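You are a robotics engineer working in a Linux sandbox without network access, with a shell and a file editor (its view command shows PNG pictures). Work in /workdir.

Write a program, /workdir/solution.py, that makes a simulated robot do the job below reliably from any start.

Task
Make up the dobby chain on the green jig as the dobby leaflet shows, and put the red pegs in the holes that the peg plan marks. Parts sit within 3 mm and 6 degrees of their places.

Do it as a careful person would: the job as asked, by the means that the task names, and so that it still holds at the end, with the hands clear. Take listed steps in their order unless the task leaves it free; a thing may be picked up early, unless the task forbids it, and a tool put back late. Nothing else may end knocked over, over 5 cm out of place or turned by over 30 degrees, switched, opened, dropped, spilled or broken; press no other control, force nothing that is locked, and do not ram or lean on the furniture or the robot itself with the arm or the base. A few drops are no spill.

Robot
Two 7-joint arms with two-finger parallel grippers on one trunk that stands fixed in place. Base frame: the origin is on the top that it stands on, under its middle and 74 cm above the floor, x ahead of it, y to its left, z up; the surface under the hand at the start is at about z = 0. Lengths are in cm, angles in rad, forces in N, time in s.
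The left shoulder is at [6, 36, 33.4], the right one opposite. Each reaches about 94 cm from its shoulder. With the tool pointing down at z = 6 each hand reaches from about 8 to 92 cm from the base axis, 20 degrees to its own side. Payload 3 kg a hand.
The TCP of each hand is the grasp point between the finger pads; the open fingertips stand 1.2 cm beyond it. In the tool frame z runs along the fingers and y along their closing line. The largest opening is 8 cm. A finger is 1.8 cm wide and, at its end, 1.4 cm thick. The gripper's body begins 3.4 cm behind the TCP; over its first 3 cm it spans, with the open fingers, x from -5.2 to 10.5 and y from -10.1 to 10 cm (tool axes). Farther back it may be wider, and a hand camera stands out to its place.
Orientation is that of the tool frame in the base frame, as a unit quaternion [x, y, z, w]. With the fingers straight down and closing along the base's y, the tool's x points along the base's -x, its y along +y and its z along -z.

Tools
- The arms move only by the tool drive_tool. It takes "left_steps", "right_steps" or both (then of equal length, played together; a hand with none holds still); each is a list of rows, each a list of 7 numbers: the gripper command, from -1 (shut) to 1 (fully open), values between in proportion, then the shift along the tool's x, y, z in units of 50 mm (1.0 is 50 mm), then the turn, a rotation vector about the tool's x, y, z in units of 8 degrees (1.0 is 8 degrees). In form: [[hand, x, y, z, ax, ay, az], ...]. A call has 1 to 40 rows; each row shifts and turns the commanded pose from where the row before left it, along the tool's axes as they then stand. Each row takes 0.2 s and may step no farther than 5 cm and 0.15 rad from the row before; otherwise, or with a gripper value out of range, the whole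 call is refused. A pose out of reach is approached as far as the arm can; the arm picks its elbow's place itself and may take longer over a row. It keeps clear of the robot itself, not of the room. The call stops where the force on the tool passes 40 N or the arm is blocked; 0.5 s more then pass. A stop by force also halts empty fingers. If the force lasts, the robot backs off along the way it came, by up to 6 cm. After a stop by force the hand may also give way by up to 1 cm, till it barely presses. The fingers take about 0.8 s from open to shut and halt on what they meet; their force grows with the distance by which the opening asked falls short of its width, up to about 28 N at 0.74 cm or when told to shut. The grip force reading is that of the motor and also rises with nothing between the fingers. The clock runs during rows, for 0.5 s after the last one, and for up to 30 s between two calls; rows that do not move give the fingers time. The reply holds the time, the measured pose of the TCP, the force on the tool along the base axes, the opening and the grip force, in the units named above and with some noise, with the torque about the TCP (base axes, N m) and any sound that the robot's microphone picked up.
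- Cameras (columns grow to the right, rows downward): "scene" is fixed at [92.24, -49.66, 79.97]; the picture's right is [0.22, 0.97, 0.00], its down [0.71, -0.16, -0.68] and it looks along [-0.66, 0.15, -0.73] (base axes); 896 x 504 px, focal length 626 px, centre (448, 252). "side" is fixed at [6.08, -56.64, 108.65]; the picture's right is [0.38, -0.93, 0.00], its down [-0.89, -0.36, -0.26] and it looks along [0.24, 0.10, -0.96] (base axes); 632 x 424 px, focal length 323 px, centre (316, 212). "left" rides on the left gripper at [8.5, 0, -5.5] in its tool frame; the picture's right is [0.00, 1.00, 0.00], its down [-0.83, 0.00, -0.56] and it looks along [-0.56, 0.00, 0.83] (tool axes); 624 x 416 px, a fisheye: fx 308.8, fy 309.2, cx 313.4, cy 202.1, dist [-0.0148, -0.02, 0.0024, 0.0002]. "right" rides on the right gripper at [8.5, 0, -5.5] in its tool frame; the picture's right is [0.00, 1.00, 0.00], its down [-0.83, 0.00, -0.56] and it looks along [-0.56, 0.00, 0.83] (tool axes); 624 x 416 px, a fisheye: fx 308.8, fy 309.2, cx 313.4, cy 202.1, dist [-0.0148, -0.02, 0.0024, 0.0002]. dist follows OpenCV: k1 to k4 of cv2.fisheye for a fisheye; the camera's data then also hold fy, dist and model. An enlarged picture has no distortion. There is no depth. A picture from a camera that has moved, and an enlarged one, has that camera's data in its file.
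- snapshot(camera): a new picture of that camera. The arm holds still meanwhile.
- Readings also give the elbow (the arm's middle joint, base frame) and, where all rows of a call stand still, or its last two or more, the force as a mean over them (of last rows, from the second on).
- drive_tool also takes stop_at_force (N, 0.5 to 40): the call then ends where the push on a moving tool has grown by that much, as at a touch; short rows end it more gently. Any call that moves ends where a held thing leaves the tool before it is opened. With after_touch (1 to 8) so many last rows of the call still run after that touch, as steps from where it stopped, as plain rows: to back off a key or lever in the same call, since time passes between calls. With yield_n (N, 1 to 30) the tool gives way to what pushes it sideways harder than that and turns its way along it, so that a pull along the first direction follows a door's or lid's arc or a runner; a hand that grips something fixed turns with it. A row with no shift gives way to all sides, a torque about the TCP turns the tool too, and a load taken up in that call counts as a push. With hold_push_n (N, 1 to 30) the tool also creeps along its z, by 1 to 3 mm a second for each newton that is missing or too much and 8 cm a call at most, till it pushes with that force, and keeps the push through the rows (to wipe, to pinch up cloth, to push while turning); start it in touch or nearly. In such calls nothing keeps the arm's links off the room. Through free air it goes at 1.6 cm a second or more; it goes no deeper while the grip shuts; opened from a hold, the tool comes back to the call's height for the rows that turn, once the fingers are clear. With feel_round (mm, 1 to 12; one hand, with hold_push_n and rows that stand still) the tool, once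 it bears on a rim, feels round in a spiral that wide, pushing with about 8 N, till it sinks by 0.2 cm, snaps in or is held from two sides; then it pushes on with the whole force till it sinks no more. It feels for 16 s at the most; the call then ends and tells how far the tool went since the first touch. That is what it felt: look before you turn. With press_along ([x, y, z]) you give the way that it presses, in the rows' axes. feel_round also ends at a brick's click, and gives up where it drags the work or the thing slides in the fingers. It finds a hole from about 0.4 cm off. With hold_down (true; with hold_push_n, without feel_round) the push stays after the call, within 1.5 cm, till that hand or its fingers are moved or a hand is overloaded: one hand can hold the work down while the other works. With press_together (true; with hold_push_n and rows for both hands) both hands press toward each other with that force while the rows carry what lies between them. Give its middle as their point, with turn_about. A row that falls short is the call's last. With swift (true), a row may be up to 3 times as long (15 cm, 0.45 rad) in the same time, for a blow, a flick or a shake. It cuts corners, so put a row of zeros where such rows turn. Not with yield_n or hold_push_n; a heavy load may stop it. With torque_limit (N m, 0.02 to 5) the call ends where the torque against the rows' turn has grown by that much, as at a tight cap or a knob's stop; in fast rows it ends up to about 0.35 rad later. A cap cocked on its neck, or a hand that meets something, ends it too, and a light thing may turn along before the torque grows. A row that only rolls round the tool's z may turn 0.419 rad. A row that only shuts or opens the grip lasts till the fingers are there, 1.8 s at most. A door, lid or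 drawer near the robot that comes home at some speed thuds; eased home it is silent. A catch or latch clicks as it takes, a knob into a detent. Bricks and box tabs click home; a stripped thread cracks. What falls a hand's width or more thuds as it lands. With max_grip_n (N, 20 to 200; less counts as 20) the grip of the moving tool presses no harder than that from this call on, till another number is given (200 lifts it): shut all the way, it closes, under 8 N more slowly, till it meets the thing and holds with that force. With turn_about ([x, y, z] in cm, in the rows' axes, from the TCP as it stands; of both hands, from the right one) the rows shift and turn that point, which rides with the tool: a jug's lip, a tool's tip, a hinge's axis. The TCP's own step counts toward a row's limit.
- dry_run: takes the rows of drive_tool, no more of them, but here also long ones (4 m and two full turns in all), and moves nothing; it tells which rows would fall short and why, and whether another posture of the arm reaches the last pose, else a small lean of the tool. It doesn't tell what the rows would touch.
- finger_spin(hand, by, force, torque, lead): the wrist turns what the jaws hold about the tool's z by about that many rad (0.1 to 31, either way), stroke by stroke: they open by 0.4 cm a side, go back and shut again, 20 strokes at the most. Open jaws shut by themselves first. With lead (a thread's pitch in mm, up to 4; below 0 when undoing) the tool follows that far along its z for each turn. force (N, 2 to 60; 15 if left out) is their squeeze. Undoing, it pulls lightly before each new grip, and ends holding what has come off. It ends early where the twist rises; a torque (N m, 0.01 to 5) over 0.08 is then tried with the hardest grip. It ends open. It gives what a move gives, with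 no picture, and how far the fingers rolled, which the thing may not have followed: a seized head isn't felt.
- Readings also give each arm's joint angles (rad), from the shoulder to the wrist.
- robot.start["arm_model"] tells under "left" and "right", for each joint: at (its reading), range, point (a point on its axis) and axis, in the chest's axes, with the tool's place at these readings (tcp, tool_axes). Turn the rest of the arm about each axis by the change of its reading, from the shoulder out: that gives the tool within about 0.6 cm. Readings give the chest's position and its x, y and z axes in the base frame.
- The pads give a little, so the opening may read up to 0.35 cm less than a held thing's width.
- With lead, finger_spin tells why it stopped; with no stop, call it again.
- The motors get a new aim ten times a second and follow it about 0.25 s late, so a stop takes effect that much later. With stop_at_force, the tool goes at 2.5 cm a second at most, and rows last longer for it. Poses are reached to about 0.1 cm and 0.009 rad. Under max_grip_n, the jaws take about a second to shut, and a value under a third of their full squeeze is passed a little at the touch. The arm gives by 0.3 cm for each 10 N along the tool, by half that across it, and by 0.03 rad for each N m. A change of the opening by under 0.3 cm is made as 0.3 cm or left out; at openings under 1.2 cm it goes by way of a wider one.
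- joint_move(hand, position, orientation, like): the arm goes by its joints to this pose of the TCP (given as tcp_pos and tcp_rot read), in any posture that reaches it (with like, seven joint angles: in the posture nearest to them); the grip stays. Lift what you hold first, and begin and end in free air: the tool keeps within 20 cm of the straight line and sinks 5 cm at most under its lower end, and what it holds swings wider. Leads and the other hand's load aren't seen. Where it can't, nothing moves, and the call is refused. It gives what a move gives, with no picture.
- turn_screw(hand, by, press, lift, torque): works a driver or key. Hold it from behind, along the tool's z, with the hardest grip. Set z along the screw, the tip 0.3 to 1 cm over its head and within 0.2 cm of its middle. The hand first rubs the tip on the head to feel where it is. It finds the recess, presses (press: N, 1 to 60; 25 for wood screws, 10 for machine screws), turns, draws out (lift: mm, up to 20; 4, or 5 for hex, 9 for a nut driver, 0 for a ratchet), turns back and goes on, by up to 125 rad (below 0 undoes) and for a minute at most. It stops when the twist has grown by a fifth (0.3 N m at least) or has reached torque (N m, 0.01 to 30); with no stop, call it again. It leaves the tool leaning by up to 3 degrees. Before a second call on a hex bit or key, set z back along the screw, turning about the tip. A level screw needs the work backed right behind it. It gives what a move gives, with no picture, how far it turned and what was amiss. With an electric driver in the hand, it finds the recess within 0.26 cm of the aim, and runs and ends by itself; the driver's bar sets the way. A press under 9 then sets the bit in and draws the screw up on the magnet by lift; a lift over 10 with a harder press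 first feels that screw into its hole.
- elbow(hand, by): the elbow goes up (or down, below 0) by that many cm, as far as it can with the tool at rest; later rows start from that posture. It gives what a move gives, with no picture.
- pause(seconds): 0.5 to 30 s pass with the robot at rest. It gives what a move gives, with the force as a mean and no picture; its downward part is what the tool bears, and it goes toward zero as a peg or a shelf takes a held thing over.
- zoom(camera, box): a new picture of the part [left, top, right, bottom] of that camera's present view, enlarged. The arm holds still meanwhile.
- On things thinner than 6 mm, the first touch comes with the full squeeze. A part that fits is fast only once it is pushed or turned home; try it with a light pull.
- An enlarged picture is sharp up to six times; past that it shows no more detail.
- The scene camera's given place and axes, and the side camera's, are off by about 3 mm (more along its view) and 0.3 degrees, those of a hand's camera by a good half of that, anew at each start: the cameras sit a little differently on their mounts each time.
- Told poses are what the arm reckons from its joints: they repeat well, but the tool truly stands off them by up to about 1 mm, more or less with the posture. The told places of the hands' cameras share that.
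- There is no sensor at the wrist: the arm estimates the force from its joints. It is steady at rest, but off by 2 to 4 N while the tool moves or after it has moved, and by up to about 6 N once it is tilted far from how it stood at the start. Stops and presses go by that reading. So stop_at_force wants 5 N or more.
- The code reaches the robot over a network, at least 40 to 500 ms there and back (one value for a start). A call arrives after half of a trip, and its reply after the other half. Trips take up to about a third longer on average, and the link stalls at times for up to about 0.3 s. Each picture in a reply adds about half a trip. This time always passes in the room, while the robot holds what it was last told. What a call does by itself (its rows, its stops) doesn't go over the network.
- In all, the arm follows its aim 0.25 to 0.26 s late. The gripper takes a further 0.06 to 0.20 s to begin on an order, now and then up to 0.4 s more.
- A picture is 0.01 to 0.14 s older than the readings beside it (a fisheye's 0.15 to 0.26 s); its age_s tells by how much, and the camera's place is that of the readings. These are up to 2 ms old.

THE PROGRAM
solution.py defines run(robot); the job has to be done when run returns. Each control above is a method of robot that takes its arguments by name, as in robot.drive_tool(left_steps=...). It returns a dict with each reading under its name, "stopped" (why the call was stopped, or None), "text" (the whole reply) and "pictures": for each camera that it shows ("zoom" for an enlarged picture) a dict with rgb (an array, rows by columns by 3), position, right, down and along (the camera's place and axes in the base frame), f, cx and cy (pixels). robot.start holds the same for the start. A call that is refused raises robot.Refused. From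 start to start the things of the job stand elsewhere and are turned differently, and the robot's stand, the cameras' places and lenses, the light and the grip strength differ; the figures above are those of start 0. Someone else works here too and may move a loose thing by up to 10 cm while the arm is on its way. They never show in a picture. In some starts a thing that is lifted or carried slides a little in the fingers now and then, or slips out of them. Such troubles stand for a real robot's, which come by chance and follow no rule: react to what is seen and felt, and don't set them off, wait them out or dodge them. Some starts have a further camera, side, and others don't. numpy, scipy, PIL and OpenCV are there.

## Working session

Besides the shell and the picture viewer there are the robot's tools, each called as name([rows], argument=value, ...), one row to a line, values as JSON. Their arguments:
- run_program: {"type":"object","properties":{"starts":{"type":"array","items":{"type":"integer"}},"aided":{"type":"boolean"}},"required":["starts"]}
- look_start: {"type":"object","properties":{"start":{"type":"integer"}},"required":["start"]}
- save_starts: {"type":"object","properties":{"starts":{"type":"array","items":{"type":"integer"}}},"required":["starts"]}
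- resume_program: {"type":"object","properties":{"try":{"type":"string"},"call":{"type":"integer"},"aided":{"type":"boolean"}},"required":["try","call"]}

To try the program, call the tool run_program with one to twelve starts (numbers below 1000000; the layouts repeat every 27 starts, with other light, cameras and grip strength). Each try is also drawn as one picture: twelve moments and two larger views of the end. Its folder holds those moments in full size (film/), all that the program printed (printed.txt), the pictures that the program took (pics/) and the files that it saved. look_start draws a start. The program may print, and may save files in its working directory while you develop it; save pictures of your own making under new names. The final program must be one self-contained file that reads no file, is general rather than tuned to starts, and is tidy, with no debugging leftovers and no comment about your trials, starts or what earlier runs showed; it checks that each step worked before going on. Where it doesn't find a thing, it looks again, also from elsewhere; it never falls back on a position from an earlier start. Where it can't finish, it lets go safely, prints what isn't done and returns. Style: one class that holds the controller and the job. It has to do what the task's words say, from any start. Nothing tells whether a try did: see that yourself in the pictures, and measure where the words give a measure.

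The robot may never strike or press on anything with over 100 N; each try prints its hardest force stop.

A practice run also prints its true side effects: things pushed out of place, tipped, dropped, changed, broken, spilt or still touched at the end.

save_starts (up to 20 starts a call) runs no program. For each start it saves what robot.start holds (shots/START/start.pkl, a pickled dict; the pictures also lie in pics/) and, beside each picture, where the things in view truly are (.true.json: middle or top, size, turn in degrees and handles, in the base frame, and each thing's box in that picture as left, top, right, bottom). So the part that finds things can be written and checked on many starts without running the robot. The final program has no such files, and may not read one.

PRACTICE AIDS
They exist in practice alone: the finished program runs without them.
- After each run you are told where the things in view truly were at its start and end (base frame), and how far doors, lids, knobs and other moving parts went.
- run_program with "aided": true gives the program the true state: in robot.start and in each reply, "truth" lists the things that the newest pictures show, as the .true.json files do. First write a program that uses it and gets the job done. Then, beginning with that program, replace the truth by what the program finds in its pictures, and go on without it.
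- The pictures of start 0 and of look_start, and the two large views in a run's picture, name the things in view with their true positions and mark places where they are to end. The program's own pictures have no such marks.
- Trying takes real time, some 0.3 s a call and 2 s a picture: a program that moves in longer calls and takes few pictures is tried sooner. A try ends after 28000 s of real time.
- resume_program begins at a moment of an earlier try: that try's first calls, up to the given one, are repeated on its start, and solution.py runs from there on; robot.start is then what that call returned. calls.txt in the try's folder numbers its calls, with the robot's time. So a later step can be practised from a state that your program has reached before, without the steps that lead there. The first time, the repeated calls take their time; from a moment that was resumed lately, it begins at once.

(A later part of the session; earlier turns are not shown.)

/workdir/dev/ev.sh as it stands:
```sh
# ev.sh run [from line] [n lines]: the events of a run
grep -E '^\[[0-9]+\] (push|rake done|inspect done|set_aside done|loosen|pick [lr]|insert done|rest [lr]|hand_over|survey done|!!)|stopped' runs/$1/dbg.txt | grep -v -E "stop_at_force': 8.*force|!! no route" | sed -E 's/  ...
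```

run_program(starts=[135,2057,2058,2059,2060,2061,2062,2063,2064,2065,2066,2067], aided=true)

```text
start 135: the program ran to its end; ended at 2373 s after 1267 calls; force stops 0; side effects: none; picture: runs/044_start135/film.png
truly, at the start (base frame, cm): dobby lag middle [30.5, -15.0, 0.9], turned 3.0 degrees; dobby lag middle [29.1, -8.2, 0.9], turned 3.0 degrees; dobby lag middle [37.7, -3.0, 0.9], turned 0.0 degrees; dobby lag middle [19.4, 4.1, 0.9], turned 10.0 degrees; brass link middle [19.9, -67.0, 1.1], turned -160.0 degrees; brass link middle [20.1, -42.8, 1.1], turned -33.0 degrees; brass link middle [46.6, -66.7, 1.1], turned 80.0 degrees; brass link middle [17.7, -51.8, 1.1], turned 53.0 degrees; brass link middle [14.9, -64.7, 1.1], turned -19.0 degrees; brass link middle [28.3, -77.2, 1.1], turned 118.0 degrees; dobby peg middle [26.5, -48.4, 1.8], turned -122.0 degrees; dobby peg middle [18.4, -32.4, 0.6], turned 94.0 degrees; dobby peg middle [43.8, -45.4, 1.8], turned 15.0 degrees; dobby peg middle [48.0, -42.0, 1.8], turned 132.0 degrees; dobby peg middle [48.1, -76.0, 1.8], turned -118.0 degrees; dobby peg middle [26.9, -82.0, 1.8], turned 27.0 degrees
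truly, at the end (base frame, cm): dobby lag middle [26.9, -33.0, 2.7], turned -90.0 degrees; dobby lag middle [35.7, -33.0, 2.7], turned -90.0 degrees; dobby lag middle [31.3, -32.9, 2.7], turned -90.0 degrees; dobby lag middle [40.1, -33.0, 2.7], turned 90.0 degrees; brass link middle [29.1, -23.3, 3.4], turned -91.0 degrees; brass link middle [33.5, -23.4, 3.4], turned 91.0 degrees; brass link middle [33.5, -42.6, 3.4], turned 90.0 degrees; brass link middle [37.9, -42.6, 3.4], turned 92.0 degrees; brass link middle [37.9, -23.3, 3.4], turned 91.0 degrees; brass link middle [29.1, -42.6, 3.4], turned -91.0 degrees; dobby peg middle [35.7, -40.0, 4.0], turned -47.0 degrees; dobby peg middle [18.4, -32.4, 0.6], turned 94.0 degrees; dobby peg middle [40.0, -34.3, 4.0], turned 30.0 degrees; dobby peg middle [31.4, -31.5, 4.0], turned 77.0 degrees; dobby peg middle [35.7, -34.4, 4.0], turned -12.0 degrees; dobby peg middle [27.0, -25.9, 4.0], turned 130.0 degrees
Setback: the right hand closed on 0.0 cm instead of a link.
Setback: the right hand was stopped on its way.
Setback: no way was found to take hold of a peg.
Setback: no way was found to take hold of a peg.
Setback: no way was found to take hold of a peg.
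Setback: no way was found to take hold of a peg.
Setback: no way was found to take hold of a peg.
Setback: no way was found to take hold of a peg.
Setback: no way was found to take hold of a peg.
Setback: no way was found to take hold of a peg.
Setback: no way was found to take hold of a peg.
Not done, still to be placed: 1 peg(s)
calls 1267 time 2372.7 cpu 695 stops [] feel_round:5 refused:10 no route:0 ] hand_over:1 ] push done:0 ] survey done:11

start 2057: the program ran to its end; ended at 1092 s after 734 calls; force stops 0; side effects: none; picture: runs/044_start2057/film.png
truly, at the start (base frame, cm): dobby lag middle [36.4, 27.6, 0.9], turned -16.0 degrees; dobby lag middle [29.8, 36.6, 0.9], turned -8.0 degrees; dobby lag middle [33.0, 42.5, 0.9], turned 1.0 degrees; dobby lag middle [24.8, 47.8, 0.9], turned -5.0 degrees; brass link middle [9.7, 1.2, 1.1], turned 0.0 degrees; brass link middle [25.6, -31.8, 1.1], turned -87.0 degrees; brass link middle [44.3, 8.0, 1.1], turned -158.0 degrees; brass link middle [48.5, -10.0, 1.1], turned 150.0 degrees; brass link middle [46.5, -2.3, 1.1], turned 129.0 degrees; brass link middle [18.4, -2.4, 1.1], turned 144.0 degrees; dobby peg middle [39.6, -1.3, 1.8], turned 40.0 degrees; dobby peg middle [5.9, -6.2, 1.8], turned 88.0 degrees; dobby peg middle [26.4, -1.4, 1.8], turned 159.0 degrees; dobby peg middle [5.1, -12.1, 1.8], turned -94.0 degrees; dobby peg middle [15.1, 4.7, 1.8], turned 104.0 degrees; dobby peg middle [12.4, -18.7, 1.8], turned -6.0 degrees
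truly, at the end (base frame, cm): dobby lag middle [26.9, 12.0, 2.7], turned 90.0 degrees; dobby lag middle [40.1, 12.0, 2.7], turned -90.0 degrees; dobby lag middle [31.3, 12.0, 2.7], turned -90.0 degrees; dobby lag middle [35.7, 12.0, 2.7], turned -90.0 degrees; brass link middle [37.9, 2.3, 3.4], turned -91.0 degrees; brass link middle [37.9, 21.6, 3.4], turned -91.0 degrees; brass link middle [29.1, 2.4, 3.4], turned 90.0 degrees; brass link middle [33.5, 2.4, 3.4], turned -91.0 degrees; brass link middle [29.1, 21.7, 3.4], turned 90.0 degrees; brass link middle [33.5, 21.6, 3.4], turned 90.0 degrees; dobby peg middle [26.9, 16.3, 4.0], turned 25.0 degrees; dobby peg middle [35.7, 5.0, 4.0], turned -137.0 degrees; dobby peg middle [31.3, 16.2, 4.0], turned 129.0 degrees; dobby peg middle [31.3, 13.4, 4.0], turned -94.0 degrees; dobby peg middle [26.9, 19.1, 4.0], turned 104.0 degrees; dobby peg middle [35.7, 10.6, 4.0], turned 38.0 degrees
The chain is made up and pegged.
calls 734 time 1091.8 cpu 169 stops [] feel_round:2 refused:2 no route:0 ] hand_over:0 ] push done:0 ] survey done:2

start 2058: the program ran to its end; ended at 2070 s after 999 calls; force stops 0; side effects: none; picture: runs/044_start2058/film.png
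truly, at the start (base frame, cm): dobby lag middle [37.1, 24.9, 0.9], turned 8.0 degrees; dobby lag middle [31.9, 31.9, 0.9], turned -1.0 degrees; dobby lag middle [30.7, 38.5, 0.9], turned -3.0 degrees; dobby lag middle [39.9, 44.4, 0.9], turned 4.0 degrees; brass link middle [39.3, -7.7, 0.6], turned -52.0 degrees; brass link middle [35.3, -21.3, 1.1], turned 80.0 degrees; brass link middle [41.1, -33.3, 1.1], turned -92.0 degrees; brass link middle [15.8, 3.0, 1.1], turned 40.0 degrees; brass link middle [31.0, -39.2, 1.1], turned 26.0 degrees; brass link middle [44.9, -0.2, 1.1], turned 160.0 degrees; dobby peg middle [43.7, -6.5, 1.8], turned -9.0 degrees; dobby peg middle [49.7, -24.7, 1.8], turned 64.0 degrees; dobby peg middle [34.3, -7.1, 2.1], turned -144.0 degrees; dobby peg middle [23.6, -34.7, 1.8], turned -10.0 degrees; dobby peg middle [35.0, -38.8, 1.8], turned -58.0 degrees; dobby peg middle [16.9, -6.2, 1.8], turned -141.0 degrees
truly, at the end (base frame, cm): dobby lag middle [26.9, 7.0, 2.7], turned 90.0 degrees; dobby lag middle [40.1, 7.0, 2.7], turned 90.0 degrees; dobby lag middle [35.7, 7.0, 2.7], turned 90.0 degrees; dobby lag middle [31.3, 7.0, 2.7], turned -90.0 degrees; brass link middle [33.6, 16.6, 3.4], turned -90.0 degrees; brass link middle [29.1, 16.6, 3.4], turned -89.0 degrees; brass link middle [29.2, -2.6, 3.4], turned -90.0 degrees; brass link middle [37.9, 16.6, 3.4], turned 90.0 degrees; brass link middle [33.5, -2.6, 3.4], turned 89.0 degrees; brass link middle [37.9, -2.6, 3.4], turned -90.0 degrees; dobby peg middle [26.9, 11.2, 4.0], turned 20.0 degrees; dobby peg middle [40.1, 5.6, 4.0], turned 94.0 degrees; dobby peg middle [31.4, 11.2, 4.0], turned -99.0 degrees; dobby peg middle [35.8, 0.0, 4.0], turned 66.0 degrees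; dobby peg middle [31.3, 8.5, 4.0], turned 2.0 degrees; dobby peg middle [40.1, 14.0, 4.0], turned -110.0 degrees
Setback: a link is no longer where it was seen.
Setback: a link is no longer where it was seen.
The chain is made up and pegged.
calls 999 time 2069.6 cpu 360 stops [] feel_round:4 refused:1 no route:0 ] hand_over:1 ] push done:1 ] survey done:4

start 2059: the program ran to its end; ended at 1403 s after 837 calls; force stops 0; side effects: none; picture: runs/044_start2059/film.png
truly, at the start (base frame, cm): dobby lag middle [33.9, 25.0, 0.9], turned -1.0 degrees; dobby lag middle [38.6, 31.4, 0.9], turned 5.0 degrees; dobby lag middle [33.5, 37.2, 0.9], turned 0.0 degrees; dobby lag middle [26.1, 43.3, 0.9], turned 9.0 degrees; brass link middle [16.0, 0.3, 1.1], turned 127.0 degrees; brass link middle [47.8, -9.5, 1.1], turned 16.0 degrees; brass link middle [37.8, -39.4, 1.1], turned -92.0 degrees; brass link middle [52.9, -34.2, 1.1], turned -7.0 degrees; brass link middle [41.5, -7.4, 1.1], turned 145.0 degrees; brass link middle [29.2, -37.0, 1.1], turned 128.0 degrees; dobby peg middle [13.3, -8.7, 1.8], turned 55.0 degrees; dobby peg middle [49.6, -22.1, 1.8], turned -96.0 degrees; dobby peg middle [43.7, 8.5, 1.8], turned -40.0 degrees; dobby peg middle [30.9, -8.1, 1.8], turned 153.0 degrees; dobby peg middle [12.7, -25.3, 0.6], turned -33.0 degrees; dobby peg middle [18.8, -20.8, 1.8], turned -24.0 degrees
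truly, at the end (base frame, cm): dobby lag middle [35.7, 7.0, 2.7], turned -90.0 degrees; dobby lag middle [31.3, 7.0, 2.7], turned -90.0 degrees; dobby lag middle [26.9, 7.0, 2.7], turned -90.0 degrees; dobby lag middle [40.1, 7.0, 2.7], turned -90.0 degrees; brass link middle [33.5, -2.6, 3.4], turned -91.0 degrees; brass link middle [33.5, 16.6, 3.4], turned 89.0 degrees; brass link middle [29.1, 16.6, 3.4], turned -90.0 degrees; brass link middle [29.1, -2.6, 3.4], turned 91.0 degrees; brass link middle [37.9, 16.6, 3.4], turned -90.0 degrees; brass link middle [37.9, -2.7, 3.4], turned -90.0 degrees; dobby peg middle [35.7, 8.4, 4.0], turned 84.0 degrees; dobby peg middle [27.0, 11.2, 4.0], turned -51.0 degrees; dobby peg middle [40.1, 5.5, 4.0], turned -70.0 degrees; dobby peg middle [27.0, 2.8, 4.0], turned 153.0 degrees; dobby peg middle [40.1, 13.9, 4.0], turned -154.0 degrees; dobby peg middle [31.3, 8.4, 4.0], turned -9.0 degrees
The chain is made up and pegged.
calls 837 time 1402.8 cpu 179 stops [] feel_round:0 refused:0 no route:0 ] hand_over:2 ] push done:0 ] survey done:2

start 2060: the program ran to its end; ended at 1390 s after 864 calls; force stops 0; side effects: none; picture: runs/044_start2060/film.png
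truly, at the start (base frame, cm): dobby lag middle [35.8, 25.1, 0.9], turned 1.0 degrees; dobby lag middle [35.3, 32.1, 0.9], turned 1.0 degrees; dobby lag middle [36.2, 36.9, 0.9], turned -1.0 degrees; dobby lag middle [36.9, 45.7, 0.9], turned 5.0 degrees; brass link middle [40.1, -36.7, 1.1], turned -55.0 degrees; brass link middle [16.7, 6.0, 1.1], turned -168.0 degrees; brass link middle [43.0, -21.6, 1.1], turned 85.0 degrees; brass link middle [13.0, -10.4, 1.1], turned 24.0 degrees; brass link middle [12.0, -23.4, 1.1], turned -166.0 degrees; brass link middle [33.5, -37.3, 1.1], turned 98.0 degrees; dobby peg middle [18.8, 14.8, 0.6], turned -92.0 degrees; dobby peg middle [17.0, -18.4, 1.8], turned 57.0 degrees; dobby peg middle [45.0, -1.1, 0.6], turned 83.0 degrees; dobby peg middle [46.1, 7.2, 1.8], turned 137.0 degrees; dobby peg middle [50.0, 1.7, 1.8], turned 5.0 degrees; dobby peg middle [14.9, -28.5, 1.8], turned -140.0 degrees
truly, at the end (base frame, cm): dobby lag middle [31.3, 7.0, 2.7], turned 90.0 degrees; dobby lag middle [35.7, 7.0, 2.7], turned -90.0 degrees; dobby lag middle [40.1, 7.0, 2.7], turned -90.0 degrees; dobby lag middle [26.9, 7.0, 2.7], turned -90.0 degrees; brass link middle [37.9, 16.7, 3.4], turned -89.0 degrees; brass link middle [33.5, -2.7, 3.4], turned 91.0 degrees; brass link middle [29.1, 16.6, 3.4], turned 90.0 degrees; brass link middle [33.6, 16.6, 3.4], turned -89.0 degrees; brass link middle [37.9, -2.5, 3.4], turned -90.0 degrees; brass link middle [29.1, -2.6, 3.4], turned 89.0 degrees; dobby peg middle [26.8, 14.0, 4.0], turned 12.0 degrees; dobby peg middle [40.1, 14.0, 4.0], turned 87.0 degrees; dobby peg middle [35.8, 0.1, 4.0], turned 88.0 degrees; dobby peg middle [31.3, 8.4, 4.0], turned 110.0 degrees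; dobby peg middle [35.7, 8.4, 4.0], turned -40.0 degrees; dobby peg middle [31.3, 11.2, 4.0], turned 132.0 degrees
Setback: the left hand was stopped on its way.
The chain is made up and pegged.
calls 864 time 1389.9 cpu 249 stops [] feel_round:4 refused:2 no route:0 ] hand_over:1 ] push done:0 ] survey done:3

start 2061: the program ran to its end; ended at 1792 s after 1016 calls; force stops 0; side effects: none; picture: runs/044_start2061/film.png
truly, at the start (base frame, cm): dobby lag middle [22.8, -16.3, 0.9], turned 20.0 degrees; dobby lag middle [37.6, -7.2, 0.9], turned 0.0 degrees; dobby lag middle [33.5, -2.8, 0.9], turned 0.0 degrees; dobby lag middle [31.6, 5.4, 0.9], turned 2.0 degrees; brass link middle [46.1, -40.4, 1.1], turned -19.0 degrees; brass link middle [49.8, -68.8, 1.1], turned -9.0 degrees; brass link middle [31.8, -75.3, 1.1], turned 7.0 degrees; brass link middle [33.5, -49.4, 1.1], turned 54.0 degrees; brass link middle [23.7, -59.6, 1.1], turned 88.0 degrees; brass link middle [44.7, -46.7, 1.1], turned 127.0 degrees; dobby peg middle [13.6, -53.4, 1.8], turned 3.0 degrees; dobby peg middle [13.9, -49.1, 1.8], turned -36.0 degrees; dobby peg middle [35.4, -79.9, 1.8], turned -42.0 degrees; dobby peg middle [28.5, -46.2, 1.8], turned -23.0 degrees; dobby peg middle [49.8, -43.8, 1.8], turned 6.0 degrees; dobby peg middle [25.9, -76.1, 1.8], turned 128.0 degrees
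truly, at the end (base frame, cm): dobby lag middle [26.9, -33.0, 2.7], turned 90.0 degrees; dobby lag middle [40.1, -33.0, 2.7], turned 90.0 degrees; dobby lag middle [31.3, -33.0, 2.7], turned -90.0 degrees; dobby lag middle [35.7, -33.0, 2.7], turned -90.0 degrees; brass link middle [33.5, -42.7, 3.4], turned 91.0 degrees; brass link middle [37.9, -42.7, 3.4], turned 91.0 degrees; brass link middle [37.9, -23.5, 3.4], turned 91.0 degrees; brass link middle [29.1, -42.6, 3.4], turned -91.0 degrees; brass link middle [29.1, -23.4, 3.4], turned -92.0 degrees; brass link middle [33.5, -23.4, 3.4], turned 91.0 degrees; dobby peg middle [31.3, -28.8, 4.0], turned 78.0 degrees; dobby peg middle [40.1, -26.0, 4.0], turned 123.0 degrees; dobby peg middle [26.9, -37.2, 4.0], turned -27.0 degrees; dobby peg middle [35.7, -34.4, 4.0], turned 68.0 degrees; dobby peg middle [26.9, -28.8, 4.0], turned -54.0 degrees; dobby peg middle [26.9, -26.0, 4.0], turned -142.0 degrees
Setback: the left hand was stopped on its way.
Setback: a link is no longer where it was seen.
Setback: a peg does not sit in its place.
The chain is made up and pegged.
calls 1016 time 1791.7 cpu 404 stops [] feel_round:1 refused:10 no route:0 ] hand_over:2 ] push done:0 ] survey done:5

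start 2062: the program ran to its end; ended at 1231 s after 832 calls; force stops 0; side effects: none; picture: runs/044_start2062/film.png
truly, at the start (base frame, cm): dobby lag middle [37.9, 26.4, 0.9], turned 4.0 degrees; dobby lag middle [33.5, 31.6, 0.9], turned 0.0 degrees; dobby lag middle [30.8, 38.4, 0.9], turned -1.0 degrees; dobby lag middle [36.5, 43.3, 0.9], turned 0.0 degrees; brass link middle [46.5, -3.6, 1.1], turned 110.0 degrees; brass link middle [4.7, -19.3, 1.1], turned 157.0 degrees; brass link middle [31.2, -33.8, 1.1], turned -81.0 degrees; brass link middle [52.8, -36.6, 1.1], turned -160.0 degrees; brass link middle [20.5, -0.1, 1.1], turned 136.0 degrees; brass link middle [51.4, -22.7, 1.1], turned -155.0 degrees; dobby peg middle [8.9, -7.5, 1.8], turned 55.0 degrees; dobby peg middle [38.1, -34.5, 1.8], turned -139.0 degrees; dobby peg middle [48.3, 12.3, 1.8], turned 8.0 degrees; dobby peg middle [39.4, -43.2, 1.8], turned -67.0 degrees; dobby peg middle [13.7, 0.7, 1.8], turned -22.0 degrees; dobby peg middle [13.7, 13.0, 1.8], turned -13.0 degrees
truly, at the end (base frame, cm): dobby lag middle [31.3, 7.0, 2.7], turned -90.0 degrees; dobby lag middle [26.9, 7.0, 2.7], turned -90.0 degrees; dobby lag middle [40.1, 7.0, 2.7], turned -90.0 degrees; dobby lag middle [35.7, 7.1, 2.7], turned -90.0 degrees; brass link middle [37.9, 16.5, 3.4], turned 88.0 degrees; brass link middle [33.4, 16.6, 3.4], turned -90.0 degrees; brass link middle [37.9, -2.6, 3.4], turned -91.0 degrees; brass link middle [29.0, -2.6, 3.4], turned -89.0 degrees; brass link middle [33.5, -2.5, 3.4], turned 90.0 degrees; brass link middle [29.0, 16.6, 3.4], turned -90.0 degrees; dobby peg middle [31.2, 11.2, 4.0], turned 115.0 degrees; dobby peg middle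 [35.6, 8.5, 4.0], turned -79.0 degrees; dobby peg middle [40.1, 5.5, 4.0], turned -6.0 degrees; dobby peg middle [26.9, 14.0, 4.0], turned -7.0 degrees; dobby peg middle [31.3, 8.4, 4.0], turned 69.0 degrees; dobby peg middle [26.9, 11.2, 4.0], turned -28.0 degrees
Setback: the left hand was stopped on its way.
The chain is made up and pegged.
calls 832 time 1230.7 cpu 215 stops [] feel_round:0 refused:0 no route:0 ] hand_over:1 ] push done:0 ] survey done:3

start 2063: the program ran to its end; ended at 1725 s after 960 calls; force stops 0; side effects: none; picture: runs/044_start2063/film.png
truly, at the start (base frame, cm): dobby lag middle [35.8, -23.7, 0.9], turned 5.0 degrees; dobby lag middle [34.1, -18.1, 0.9], turned 2.0 degrees; dobby lag middle [36.9, -12.5, 0.9], turned -2.0 degrees; dobby lag middle [34.2, -6.3, 0.9], turned -177.0 degrees; brass link middle [23.8, -57.2, 1.1], turned -100.0 degrees; brass link middle [45.1, -52.6, 0.6], turned -36.0 degrees; brass link middle [19.9, -56.1, 1.1], turned -97.0 degrees; brass link middle [36.8, -90.9, 1.1], turned -95.0 degrees; brass link middle [12.2, -71.5, 1.1], turned 164.0 degrees; brass link middle [14.5, -80.2, 1.1], turned 102.0 degrees; dobby peg middle [15.0, -49.6, 1.8], turned 158.0 degrees; dobby peg middle [37.1, -57.0, 1.8], turned -93.0 degrees; dobby peg middle [18.8, -31.9, 0.6], turned 87.0 degrees; dobby peg middle [16.7, -59.9, 1.8], turned -165.0 degrees; dobby peg middle [15.6, -65.3, 1.8], turned -179.0 degrees; dobby peg middle [35.8, -70.6, 1.8], turned 171.0 degrees
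truly, at the end (base frame, cm): dobby lag middle [35.7, -43.0, 2.7], turned -90.0 degrees; dobby lag middle [26.9, -43.0, 2.7], turned 90.0 degrees; dobby lag middle [40.1, -43.0, 2.7], turned -90.0 degrees; dobby lag middle [31.3, -43.0, 2.7], turned 90.0 degrees; brass link middle [33.5, -33.4, 3.4], turned -90.0 degrees; brass link middle [29.1, -52.6, 3.4], turned -91.0 degrees; brass link middle [29.1, -33.4, 3.4], turned -91.0 degrees; brass link middle [37.9, -52.6, 3.4], turned -90.0 degrees; brass link middle [37.9, -33.4, 3.4], turned -90.0 degrees; brass link middle [33.6, -52.7, 3.4], turned 92.0 degrees; dobby peg middle [40.2, -35.9, 4.0], turned -113.0 degrees; dobby peg middle [26.9, -38.8, 4.0], turned -35.0 degrees; dobby peg middle [26.9, -35.9, 4.0], turned 47.0 degrees; dobby peg middle [35.8, -41.7, 4.0], turned -151.0 degrees; dobby peg middle [35.7, -44.5, 4.0], turned -119.0 degrees; dobby peg middle [35.8, -50.1, 4.0], turned 171.0 degrees
Setback: the right hand was stopped on its way.
The chain is made up and pegged.
calls 960 time 1724.4 cpu 314 stops [] feel_round:2 refused:12 no route:0 ] hand_over:3 ] push done:0 ] survey done:3

start 2064: the program ran to its end; ended at 1950 s after 1178 calls; force stops 0; side effects: none; picture: runs/044_start2064/film.png
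truly, at the start (base frame, cm): dobby lag middle [32.3, 20.9, 0.9], turned -3.0 degrees; dobby lag middle [33.5, 26.6, 0.9], turned 2.0 degrees; dobby lag middle [34.0, 32.2, 0.9], turned 5.0 degrees; dobby lag middle [35.2, 39.5, 0.9], turned -3.0 degrees; brass link middle [5.0, -23.0, 1.1], turned -73.0 degrees; brass link middle [49.9, -33.9, 1.1], turned 8.0 degrees; brass link middle [16.8, -29.3, 1.1], turned -90.0 degrees; brass link middle [32.6, -42.0, 1.1], turned 163.0 degrees; brass link middle [8.2, -11.1, 1.1], turned 163.0 degrees; brass link middle [10.5, -23.9, 1.1], turned -139.0 degrees; dobby peg middle [48.6, -23.6, 1.8], turned 135.0 degrees; dobby peg middle [36.8, -10.9, 0.6], turned 89.0 degrees; dobby peg middle [18.2, -12.8, 1.8], turned -158.0 degrees; dobby peg middle [26.8, -12.5, 0.6], turned -2.0 degrees; dobby peg middle [44.3, -5.0, 1.8], turned 44.0 degrees; dobby peg middle [45.0, -1.4, 1.8], turned 109.0 degrees
truly, at the end (base frame, cm): dobby lag middle [26.9, 2.0, 2.7], turned 90.0 degrees; dobby lag middle [31.3, 2.0, 2.7], turned 90.0 degrees; dobby lag middle [35.7, 2.0, 2.7], turned 90.0 degrees; dobby lag middle [40.1, 2.0, 2.7], turned -90.0 degrees; brass link middle [33.6, -7.6, 3.4], turned 90.0 degrees; brass link middle [29.1, 11.6, 3.4], turned 90.0 degrees; brass link middle [37.9, -7.7, 3.4], turned 90.0 degrees; brass link middle [33.5, 11.6, 3.4], turned 90.0 degrees; brass link middle [37.9, 11.6, 3.4], turned -91.0 degrees; brass link middle [29.1, -7.6, 3.4], turned -90.0 degrees; dobby peg middle [26.9, -2.2, 4.0], turned 180.0 degrees; dobby peg middle [40.1, 9.0, 4.0], turned 36.0 degrees; dobby peg middle [35.7, 3.4, 4.0], turned -129.0 degrees; dobby peg middle [35.8, 0.6, 4.0], turned 67.0 degrees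; dobby peg middle [26.9, 9.1, 4.0], turned 59.0 degrees; dobby peg middle [26.9, 6.3, 4.0], turned 139.0 degrees
Setback: the left hand was stopped on its way.
Setback: a link slipped out of the right hand.
The chain is made up and pegged.
calls 1178 time 1950.4 cpu 378 stops [(564, 'stopped in row 3 (right hand): the held thing left')] feel_round:2 refused:1 no route:0 ] hand_over:5 ] push done:2 ] survey done:4

start 2065: the program ran to its end; ended at 1450 s after 793 calls; force stops 0; side effects: none; picture: runs/044_start2065/film.png
truly, at the start (base frame, cm): dobby lag middle [20.6, 25.0, 0.9], turned 17.0 degrees; dobby lag middle [46.6, 10.0, 0.9], turned -102.0 degrees; dobby lag middle [28.1, 36.3, 0.9], turned -11.0 degrees; dobby lag middle [31.1, 45.9, 0.9], turned 4.0 degrees; brass link middle [15.0, -26.1, 1.1], turned -139.0 degrees; brass link middle [35.9, -21.2, 1.1], turned -70.0 degrees; brass link middle [11.4, -19.5, 1.1], turned 114.0 degrees; brass link middle [48.9, -6.7, 1.1], turned -40.0 degrees; brass link middle [9.2, -14.0, 1.1], turned -91.0 degrees; brass link middle [46.7, -21.3, 1.1], turned 72.0 degrees; dobby peg middle [24.2, -34.5, 1.8], turned -142.0 degrees; dobby peg middle [15.3, -10.9, 1.8], turned -55.0 degrees; dobby peg middle [32.9, -33.7, 1.8], turned 117.0 degrees; dobby peg middle [16.5, 2.2, 1.8], turned -34.0 degrees; dobby peg middle [25.9, -6.3, 1.8], turned -6.0 degrees; dobby peg middle [20.0, 16.5, 1.8], turned -6.0 degrees
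truly, at the end (base frame, cm): dobby lag middle [31.3, 7.0, 2.7], turned 90.0 degrees; dobby lag middle [40.1, 7.0, 2.7], turned -90.0 degrees; dobby lag middle [35.7, 7.0, 2.7], turned -90.0 degrees; dobby lag middle [26.9, 7.0, 2.7], turned -90.0 degrees; brass link middle [29.1, -2.6, 3.4], turned 90.0 degrees; brass link middle [37.9, -2.6, 3.4], turned -89.0 degrees; brass link middle [33.5, -2.6, 3.4], turned -90.0 degrees; brass link middle [33.5, 16.6, 3.4], turned -90.0 degrees; brass link middle [37.9, 16.7, 3.4], turned 91.0 degrees; brass link middle [29.2, 16.7, 3.4], turned 90.0 degrees; dobby peg middle [35.8, 0.0, 4.0], turned -67.0 degrees; dobby peg middle [40.1, 14.1, 4.0], turned -24.0 degrees; dobby peg middle [26.9, 2.9, 4.0], turned 177.0 degrees; dobby peg middle [40.1, 5.7, 4.0], turned -49.0 degrees; dobby peg middle [26.9, 14.1, 4.0], turned -35.0 degrees; dobby peg middle [26.9, 11.3, 4.0], turned -21.0 degrees
The chain is made up and pegged.
calls 793 time 1450.2 cpu 223 stops [] feel_round:2 refused:1 no route:0 ] hand_over:1 ] push done:0 ] survey done:2

start 2066: the program ran to its end; ended at 1605 s after 1015 calls; force stops 0; side effects: none; picture: runs/044_start2066/film.png
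truly, at the start (base frame, cm): dobby lag middle [37.2, 14.9, 0.9], turned -4.0 degrees; dobby lag middle [22.2, 21.5, 0.9], turned -175.0 degrees; dobby lag middle [34.8, 27.6, 0.9], turned 0.0 degrees; dobby lag middle [33.9, 32.8, 0.9], turned 1.0 degrees; brass link middle [25.9, -46.8, 1.1], turned 89.0 degrees; brass link middle [20.6, -8.7, 1.1], turned 30.0 degrees; brass link middle [9.5, -21.1, 1.1], turned -169.0 degrees; brass link middle [51.9, -38.2, 1.1], turned -180.0 degrees; brass link middle [40.8, -45.4, 1.1], turned 42.0 degrees; brass link middle [46.7, -9.1, 1.1], turned -44.0 degrees; dobby peg middle [46.6, -50.3, 1.8], turned -137.0 degrees; dobby peg middle [28.7, -43.3, 1.8], turned 17.0 degrees; dobby peg middle [44.0, -2.9, 1.8], turned 160.0 degrees; dobby peg middle [50.7, -23.0, 1.8], turned -67.0 degrees; dobby peg middle [20.8, -15.0, 1.8], turned 42.0 degrees; dobby peg middle [42.1, -17.3, 1.8], turned -90.0 degrees
truly, at the end (base frame, cm): dobby lag middle [40.1, -3.0, 2.7], turned 90.0 degrees; dobby lag middle [31.3, -3.0, 2.7], turned -90.0 degrees; dobby lag middle [35.7, -3.0, 2.7], turned 90.0 degrees; dobby lag middle [26.9, -3.0, 2.7], turned 90.0 degrees; brass link middle [33.5, -12.6, 3.4], turned 91.0 degrees; brass link middle [37.9, -12.6, 3.4], turned -91.0 degrees; brass link middle [37.8, 6.6, 3.4], turned -91.0 degrees; brass link middle [29.1, 6.6, 3.4], turned -89.0 degrees; brass link middle [33.5, 6.7, 3.4], turned 90.0 degrees; brass link middle [29.0, -12.6, 3.4], turned -89.0 degrees; dobby peg middle [35.7, -9.9, 4.0], turned -47.0 degrees; dobby peg middle [35.7, -4.3, 4.0], turned 77.0 degrees; dobby peg middle [31.3, 1.3, 4.0], turned 130.0 degrees; dobby peg middle [26.9, 4.0, 4.0], turned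 -22.0 degrees; dobby peg middle [40.1, -4.4, 4.0], turned 72.0 degrees; dobby peg middle [27.0, 1.2, 4.0], turned -90.0 degrees
Setback: the right arm was stopped on its way.
Setback: the right hand closed on 0.0 cm instead of a link.
The chain is made up and pegged.
calls 1015 time 1604.7 cpu 362 stops [(406, 'stopped (right hand): the held thing left the tool')] feel_round:0 refused:0 no route:0 ] hand_over:1 ] push done:0 ] survey done:4

start 2067: the program ran to its end; ended at 2675 s after 1466 calls; force stops 0; side effects: none; picture: runs/044_start2067/film.png
truly, at the start (base frame, cm): dobby lag middle [16.3, 19.8, 0.9], turned 30.0 degrees; dobby lag middle [39.3, 24.4, 0.9], turned -14.0 degrees; dobby lag middle [33.0, 32.7, 0.9], turned -8.0 degrees; dobby lag middle [38.6, 45.0, 0.9], turned -172.0 degrees; brass link middle [35.3, -32.9, 0.6], turned -160.0 degrees; brass link middle [8.7, -8.2, 1.1], turned 2.0 degrees; brass link middle [30.1, -37.2, 1.1], turned -136.0 degrees; brass link middle [31.8, -7.5, 0.9], turned -17.0 degrees; brass link middle [16.2, -5.5, 1.1], turned 83.0 degrees; brass link middle [51.0, -20.6, 1.1], turned -137.0 degrees; dobby peg middle [40.0, -37.5, 1.8], turned -145.0 degrees; dobby peg middle [18.1, 9.6, 1.8], turned 39.0 degrees; dobby peg middle [21.1, 5.4, 1.8], turned -60.0 degrees; dobby peg middle [48.5, -7.4, 1.8], turned 155.0 degrees; dobby peg middle [44.5, 17.3, 1.8], turned 154.0 degrees; dobby peg middle [51.7, -1.4, 1.8], turned -162.0 degrees
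truly, at the end (base frame, cm): dobby lag middle [26.9, 7.1, 2.7], turned 90.0 degrees; dobby lag middle [35.7, 7.0, 2.7], turned 90.0 degrees; dobby lag middle [40.1, 7.0, 2.7], turned 90.0 degrees; dobby lag middle [31.3, 7.0, 2.7], turned 90.0 degrees; brass link middle [29.1, -2.5, 3.4], turned -91.0 degrees; brass link middle [37.9, -2.6, 3.4], turned -90.0 degrees; brass link middle [33.6, -2.6, 3.4], turned 90.0 degrees; brass link middle [29.1, 16.6, 3.4], turned -91.0 degrees; brass link middle [37.9, 16.6, 3.4], turned -90.0 degrees; brass link middle [33.5, 16.6, 3.4], turned 89.0 degrees; dobby peg middle [40.1, 5.6, 4.0], turned -100.0 degrees; dobby peg middle [27.0, 14.1, 4.0], turned 24.0 degrees; dobby peg middle [27.0, 11.3, 4.0], turned -75.0 degrees; dobby peg middle [35.8, 8.4, 4.0], turned -175.0 degrees; dobby peg middle [40.1, 14.0, 4.0], turned -146.0 degrees; dobby peg middle [26.9, 2.9, 4.0], turned -132.0 degrees
Setback: a link is no longer where it was seen.
Setback: a link is no longer where it was seen.
Setback: a link is no longer where it was seen.
Setback: a link is no longer where it was seen.
Setback: a link is no longer where it was seen.
Setback: the right hand closed on 0.0 cm instead of a link.
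Setback: the right hand closed on 0.0 cm instead of a link.
The chain is made up and pegged.
calls 1466 time 2674.5 cpu 740 stops [] feel_round:1 refused:0 no route:0 ] hand_over:5 ] push done:0 ] survey done:9
```

```bash
cd /workdir; bash dev/ev.sh 044_start135 1 140 170 | grep -v "insert done True" | tail -90; grep -n "18\.[2-6].*-32\." runs/044_start135/dbg.txt | head -8
```

```text
[536] pick left w4.0 pitch160 gap0.85 tool [35.43 0.69 1.59] z[0. 0.34 -0.94] yaw89.4
[551] hand_over 
[570] !! refused joint_move it found no way there; nothing moved [-1.32 -0.1 1.15 2.61 2.4 -0.16 -2.31] [-0.39 0.04 0.36 2.62 1.92 0.79 -0.83]
[572] !! refused joint_move it found no way there; nothing moved [-1.32 -0.1 1.15 2.61 2.4 -0.16 -2.31] [-0.78 -0.03 0.68 2.62 2.16 0.31 -1.57]
[589] pick right w1.2 pitch15 gap0.74 tool [43.64 -45.54 3.49] z[-0.25 0.07 -0.97] yaw165.0
[617] pick right w1.2 pitch15 gap1.00 tool [43.53 -36.24 3.49] z[-0.26 0. -0.97] yaw180.0
[644] pick right w1.2 pitch15 gap0.72 tool [43.64 -28.77 3.49] z[-0.25 -0.07 -0.97] yaw-165.0
[670] pick right w1.2 pitch15 gap0.60 tool [26.27 -48.62 3.49] z[-0.18 0.18 -0.97] yaw135.0
[702] pick right w1.2 pitch0 gap1.00 tool [48.04 -75.93 3.3] z[0. 0. -1.] yaw150.0
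[730] pick right w1.2 pitch0 gap1.00 tool [35.27 -74.42 3.3] z[0. 0. -1.] yaw135.0
[743] !! refused joint_move it found no way there; nothing moved [-0.82 0.03 0.77 2.56 2.24 -0.26 -1.94] [-0.67 0.2 -0.24 2.46 0.1 0.49 -0.2]
[745] !! refused joint_move it found no way there; nothing moved [-0.82 0.03 0.77 2.56 2.24 -0.26 -1.94] [-0.76 0.12 0.28 2.51 1.15 0.12 -1.05]
[762] pick right w1.2 pitch0 gap1.00 tool [47.72 -42.13 3.3] z[0. 0. -1.] yaw180.0
[774] !! refused joint_move it found no way there; nothing moved [-0.8 0.07 1.15 2.66 2.71 -0.43 -1.46] [-0.06 0.06 -0.08 2.66 0.01 0.42 -0.15]
[776] !! refused joint_move it found no way there; nothing moved [-0.8 0.07 1.15 2.66 2.71 -0.43 -1.46] [-0.3 0.06 0.4 2.66 1.34 0. -0.79]
[788] drive right 4 {'feel_round': 4} [31.43 -31.16 5.36] w 1.15 F [-2.7 -1.8 1.6] t 1372.8 stopped in row 4 (right hand): it sank and bears again, or is held from two si
[804] inspect done [31.26 -31.54 4.] z[0. 0. 1.] yaw0.0 sure | err [-0.14 -0.04 -0.] tyaw 77.0 ttilt 0
[804] pick right w1.2 pitch0 gap1.00 tool [26.58 -81.99 3.3] z[0. 0. -1.] yaw120.0
[817] !! refused joint_move it found no way there; nothing moved [-0.69 -0.19 1.14 2.72 2.09 -0.18 -0.93] [-0.65 0.03 0.31 2.56 1.1 0.17 -0.55]
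[820] !! refused joint_move it found no way there; nothing moved [-0.92 0.53 1.51 2.44 2.15 -0.27 -2.37] [-0.62 -0.2 1.09 2.77 1.91 -0.17 -0.73]
[837] pick right w1.2 pitch0 gap1.00 tool [47.17 -37.07 3.3] z[0. 0. -1.] yaw-165.0
[850] !! refused joint_move it found no way there; nothing moved [1.51 0.09 -1.37 2.65 -2.51 -0.37 1.35] [-0.12 0.04 0.09 2.69 0. 0.41 -0.29]
[852] !! refused joint_move it found no way there; nothing moved [1.51 0.09 -1.37 2.65 -2.51 -0.37 1.35] [0.52 0.06 -0.47 2.67 -1.27 0.02 0.54]
[869] pick right w0.7 pitch90 gap0.06 tool [20.63 -32.11 1.73] z[-0.08 -0.15 -0.99] yaw-17.1
[878] !! pick the right hand was stopped on its way
[939] inspect done [18.37 -32.47 0.6] z[-1. -0.07 0.] yaw-176.1 sure | err [-0.03 -0.07 0.] tyaw 94.0 ttilt 90
[939] survey done 
[939] set_aside done False
[939] loosen peg [18.37 -32.47 0.6] z[-1. -0.07 0.] yaw-176.1
[939] rake done False
[939] loosen done False
[939] set_aside done False
[939] loosen peg [18.37 -32.47 0.6] z[-1. -0.07 0.] yaw-176.1
[939] rake done False
[939] loosen done False
[981] survey done 
[981] set_aside done False
[981] loosen peg [18.37 -32.47 0.6] z[-1. -0.07 0.] yaw-176.1
[981] rake done False
[981] loosen done False
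[981] set_aside done False
[981] loosen peg [18.37 -32.47 0.6] z[-1. -0.07 0.] yaw-176.1
[981] rake done False
[981] loosen done False
[1024] survey done 
[1024] set_aside done False
[1024] loosen peg [18.37 -32.47 0.6] z[-1. -0.07 0.] yaw-176.1
[1024] rake done False
[1024] loosen done False
[1024] set_aside done False
[1024] loosen peg [18.37 -32.47 0.6] z[-1. -0.07 0.] yaw-176.1
[1024] rake done False
[1024] loosen done False
[1074] inspect done [18.42 -32.43 0.98] z[-1. -0.07 0.] yaw-176.2 sure | err [0.02 -0.03 0.38] tyaw 94.0 ttilt 90
[1074] survey done 
[1074] set_aside done False
[1074] loosen peg [18.42 -32.43 0.98] z[-1. -0.07 0.] yaw-176.2
[1074] rake done False
[1074] loosen done False
[1074] set_aside done False
[1074] loosen peg [18.42 -32.43 0.98] z[-1. -0.07 0.] yaw-176.2
[1074] rake done False
[1074] loosen done False
[1112] survey done 
[1112] set_aside done False
[1112] loosen peg [18.42 -32.43 0.98] z[-1. -0.07 0.] yaw-176.2
[1112] rake done False
[1112] loosen done False
[1112] set_aside done False
[1112] loosen peg [18.42 -32.43 0.98] z[-1. -0.07 0.] yaw-176.2
[1112] rake done False
[1112] loosen done False
[1148] survey done 
[1148] set_aside done False
[1148] loosen peg [18.42 -32.43 0.98] z[-1. -0.07 0.] yaw-176.2
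[1148] rake done False
[1148] loosen done False
[1148] set_aside done False
[1148] loosen peg [18.42 -32.43 0.98] z[-1. -0.07 0.] yaw-176.2
[1148] rake done False
[1148] loosen done False
[1186] survey done 
[1186] set_aside done False
[1186] loosen peg [18.42 -32.43 0.98] z[-1. -0.07 0.] yaw-176.2
[1186] rake done False
[1186] loosen done False
[1186] set_aside done False
[1186] loosen peg [18.42 -32.43 0.98] z[-1. -0.07 0.] yaw-176.2
[1186] rake done False
[1186] loosen done False
86:[148] inspect peg [ 18.24 -32.67   0.6 ] z[-1.   -0.06  0.  ] yaw-176.7
92:[159] inspect done 1.8s [ 18.43 -32.42   0.97] z[-1.   -0.07  0.  ] yaw-176.2 sure  | err [ 0.03 -0.02  0.37] tyaw 94.0 ttilt 90
113:      peg [ 18.43 -32.42   0.97] z[-1.   -0.07  0.  ] yaw-176.2 
477:      peg [ 18.43 -32.42   0.97] z[-1.   -0.07  0.  ] yaw-176.2 
1090:[869] next_pick done 1.6s [ 18.43 -32.42   0.97] z[-1.   -0.07  0.  ] yaw-176.2 right w0.7 pitch90 gap0.06 tool [ 20.63 -32.11   1.73] z[-0.08 -0.15 -0.99] yaw-17.1
1127:[929] inspect peg [ 18.22 -32.63   1.  ] z[-1.   -0.06  0.  ] yaw-176.3
1132:[939] inspect done 1.9s [ 18.37 -32.47   0.6 ] z[-1.   -0.07  0.  ] yaw-176.1 sure  | err [-0.03 -0.07  0.  ] tyaw 94.0 ttilt 90
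1153:      peg [ 18.37 -32.47   0.6 ] z[-1.   -0.07  0.  ] yaw-176.1 
```

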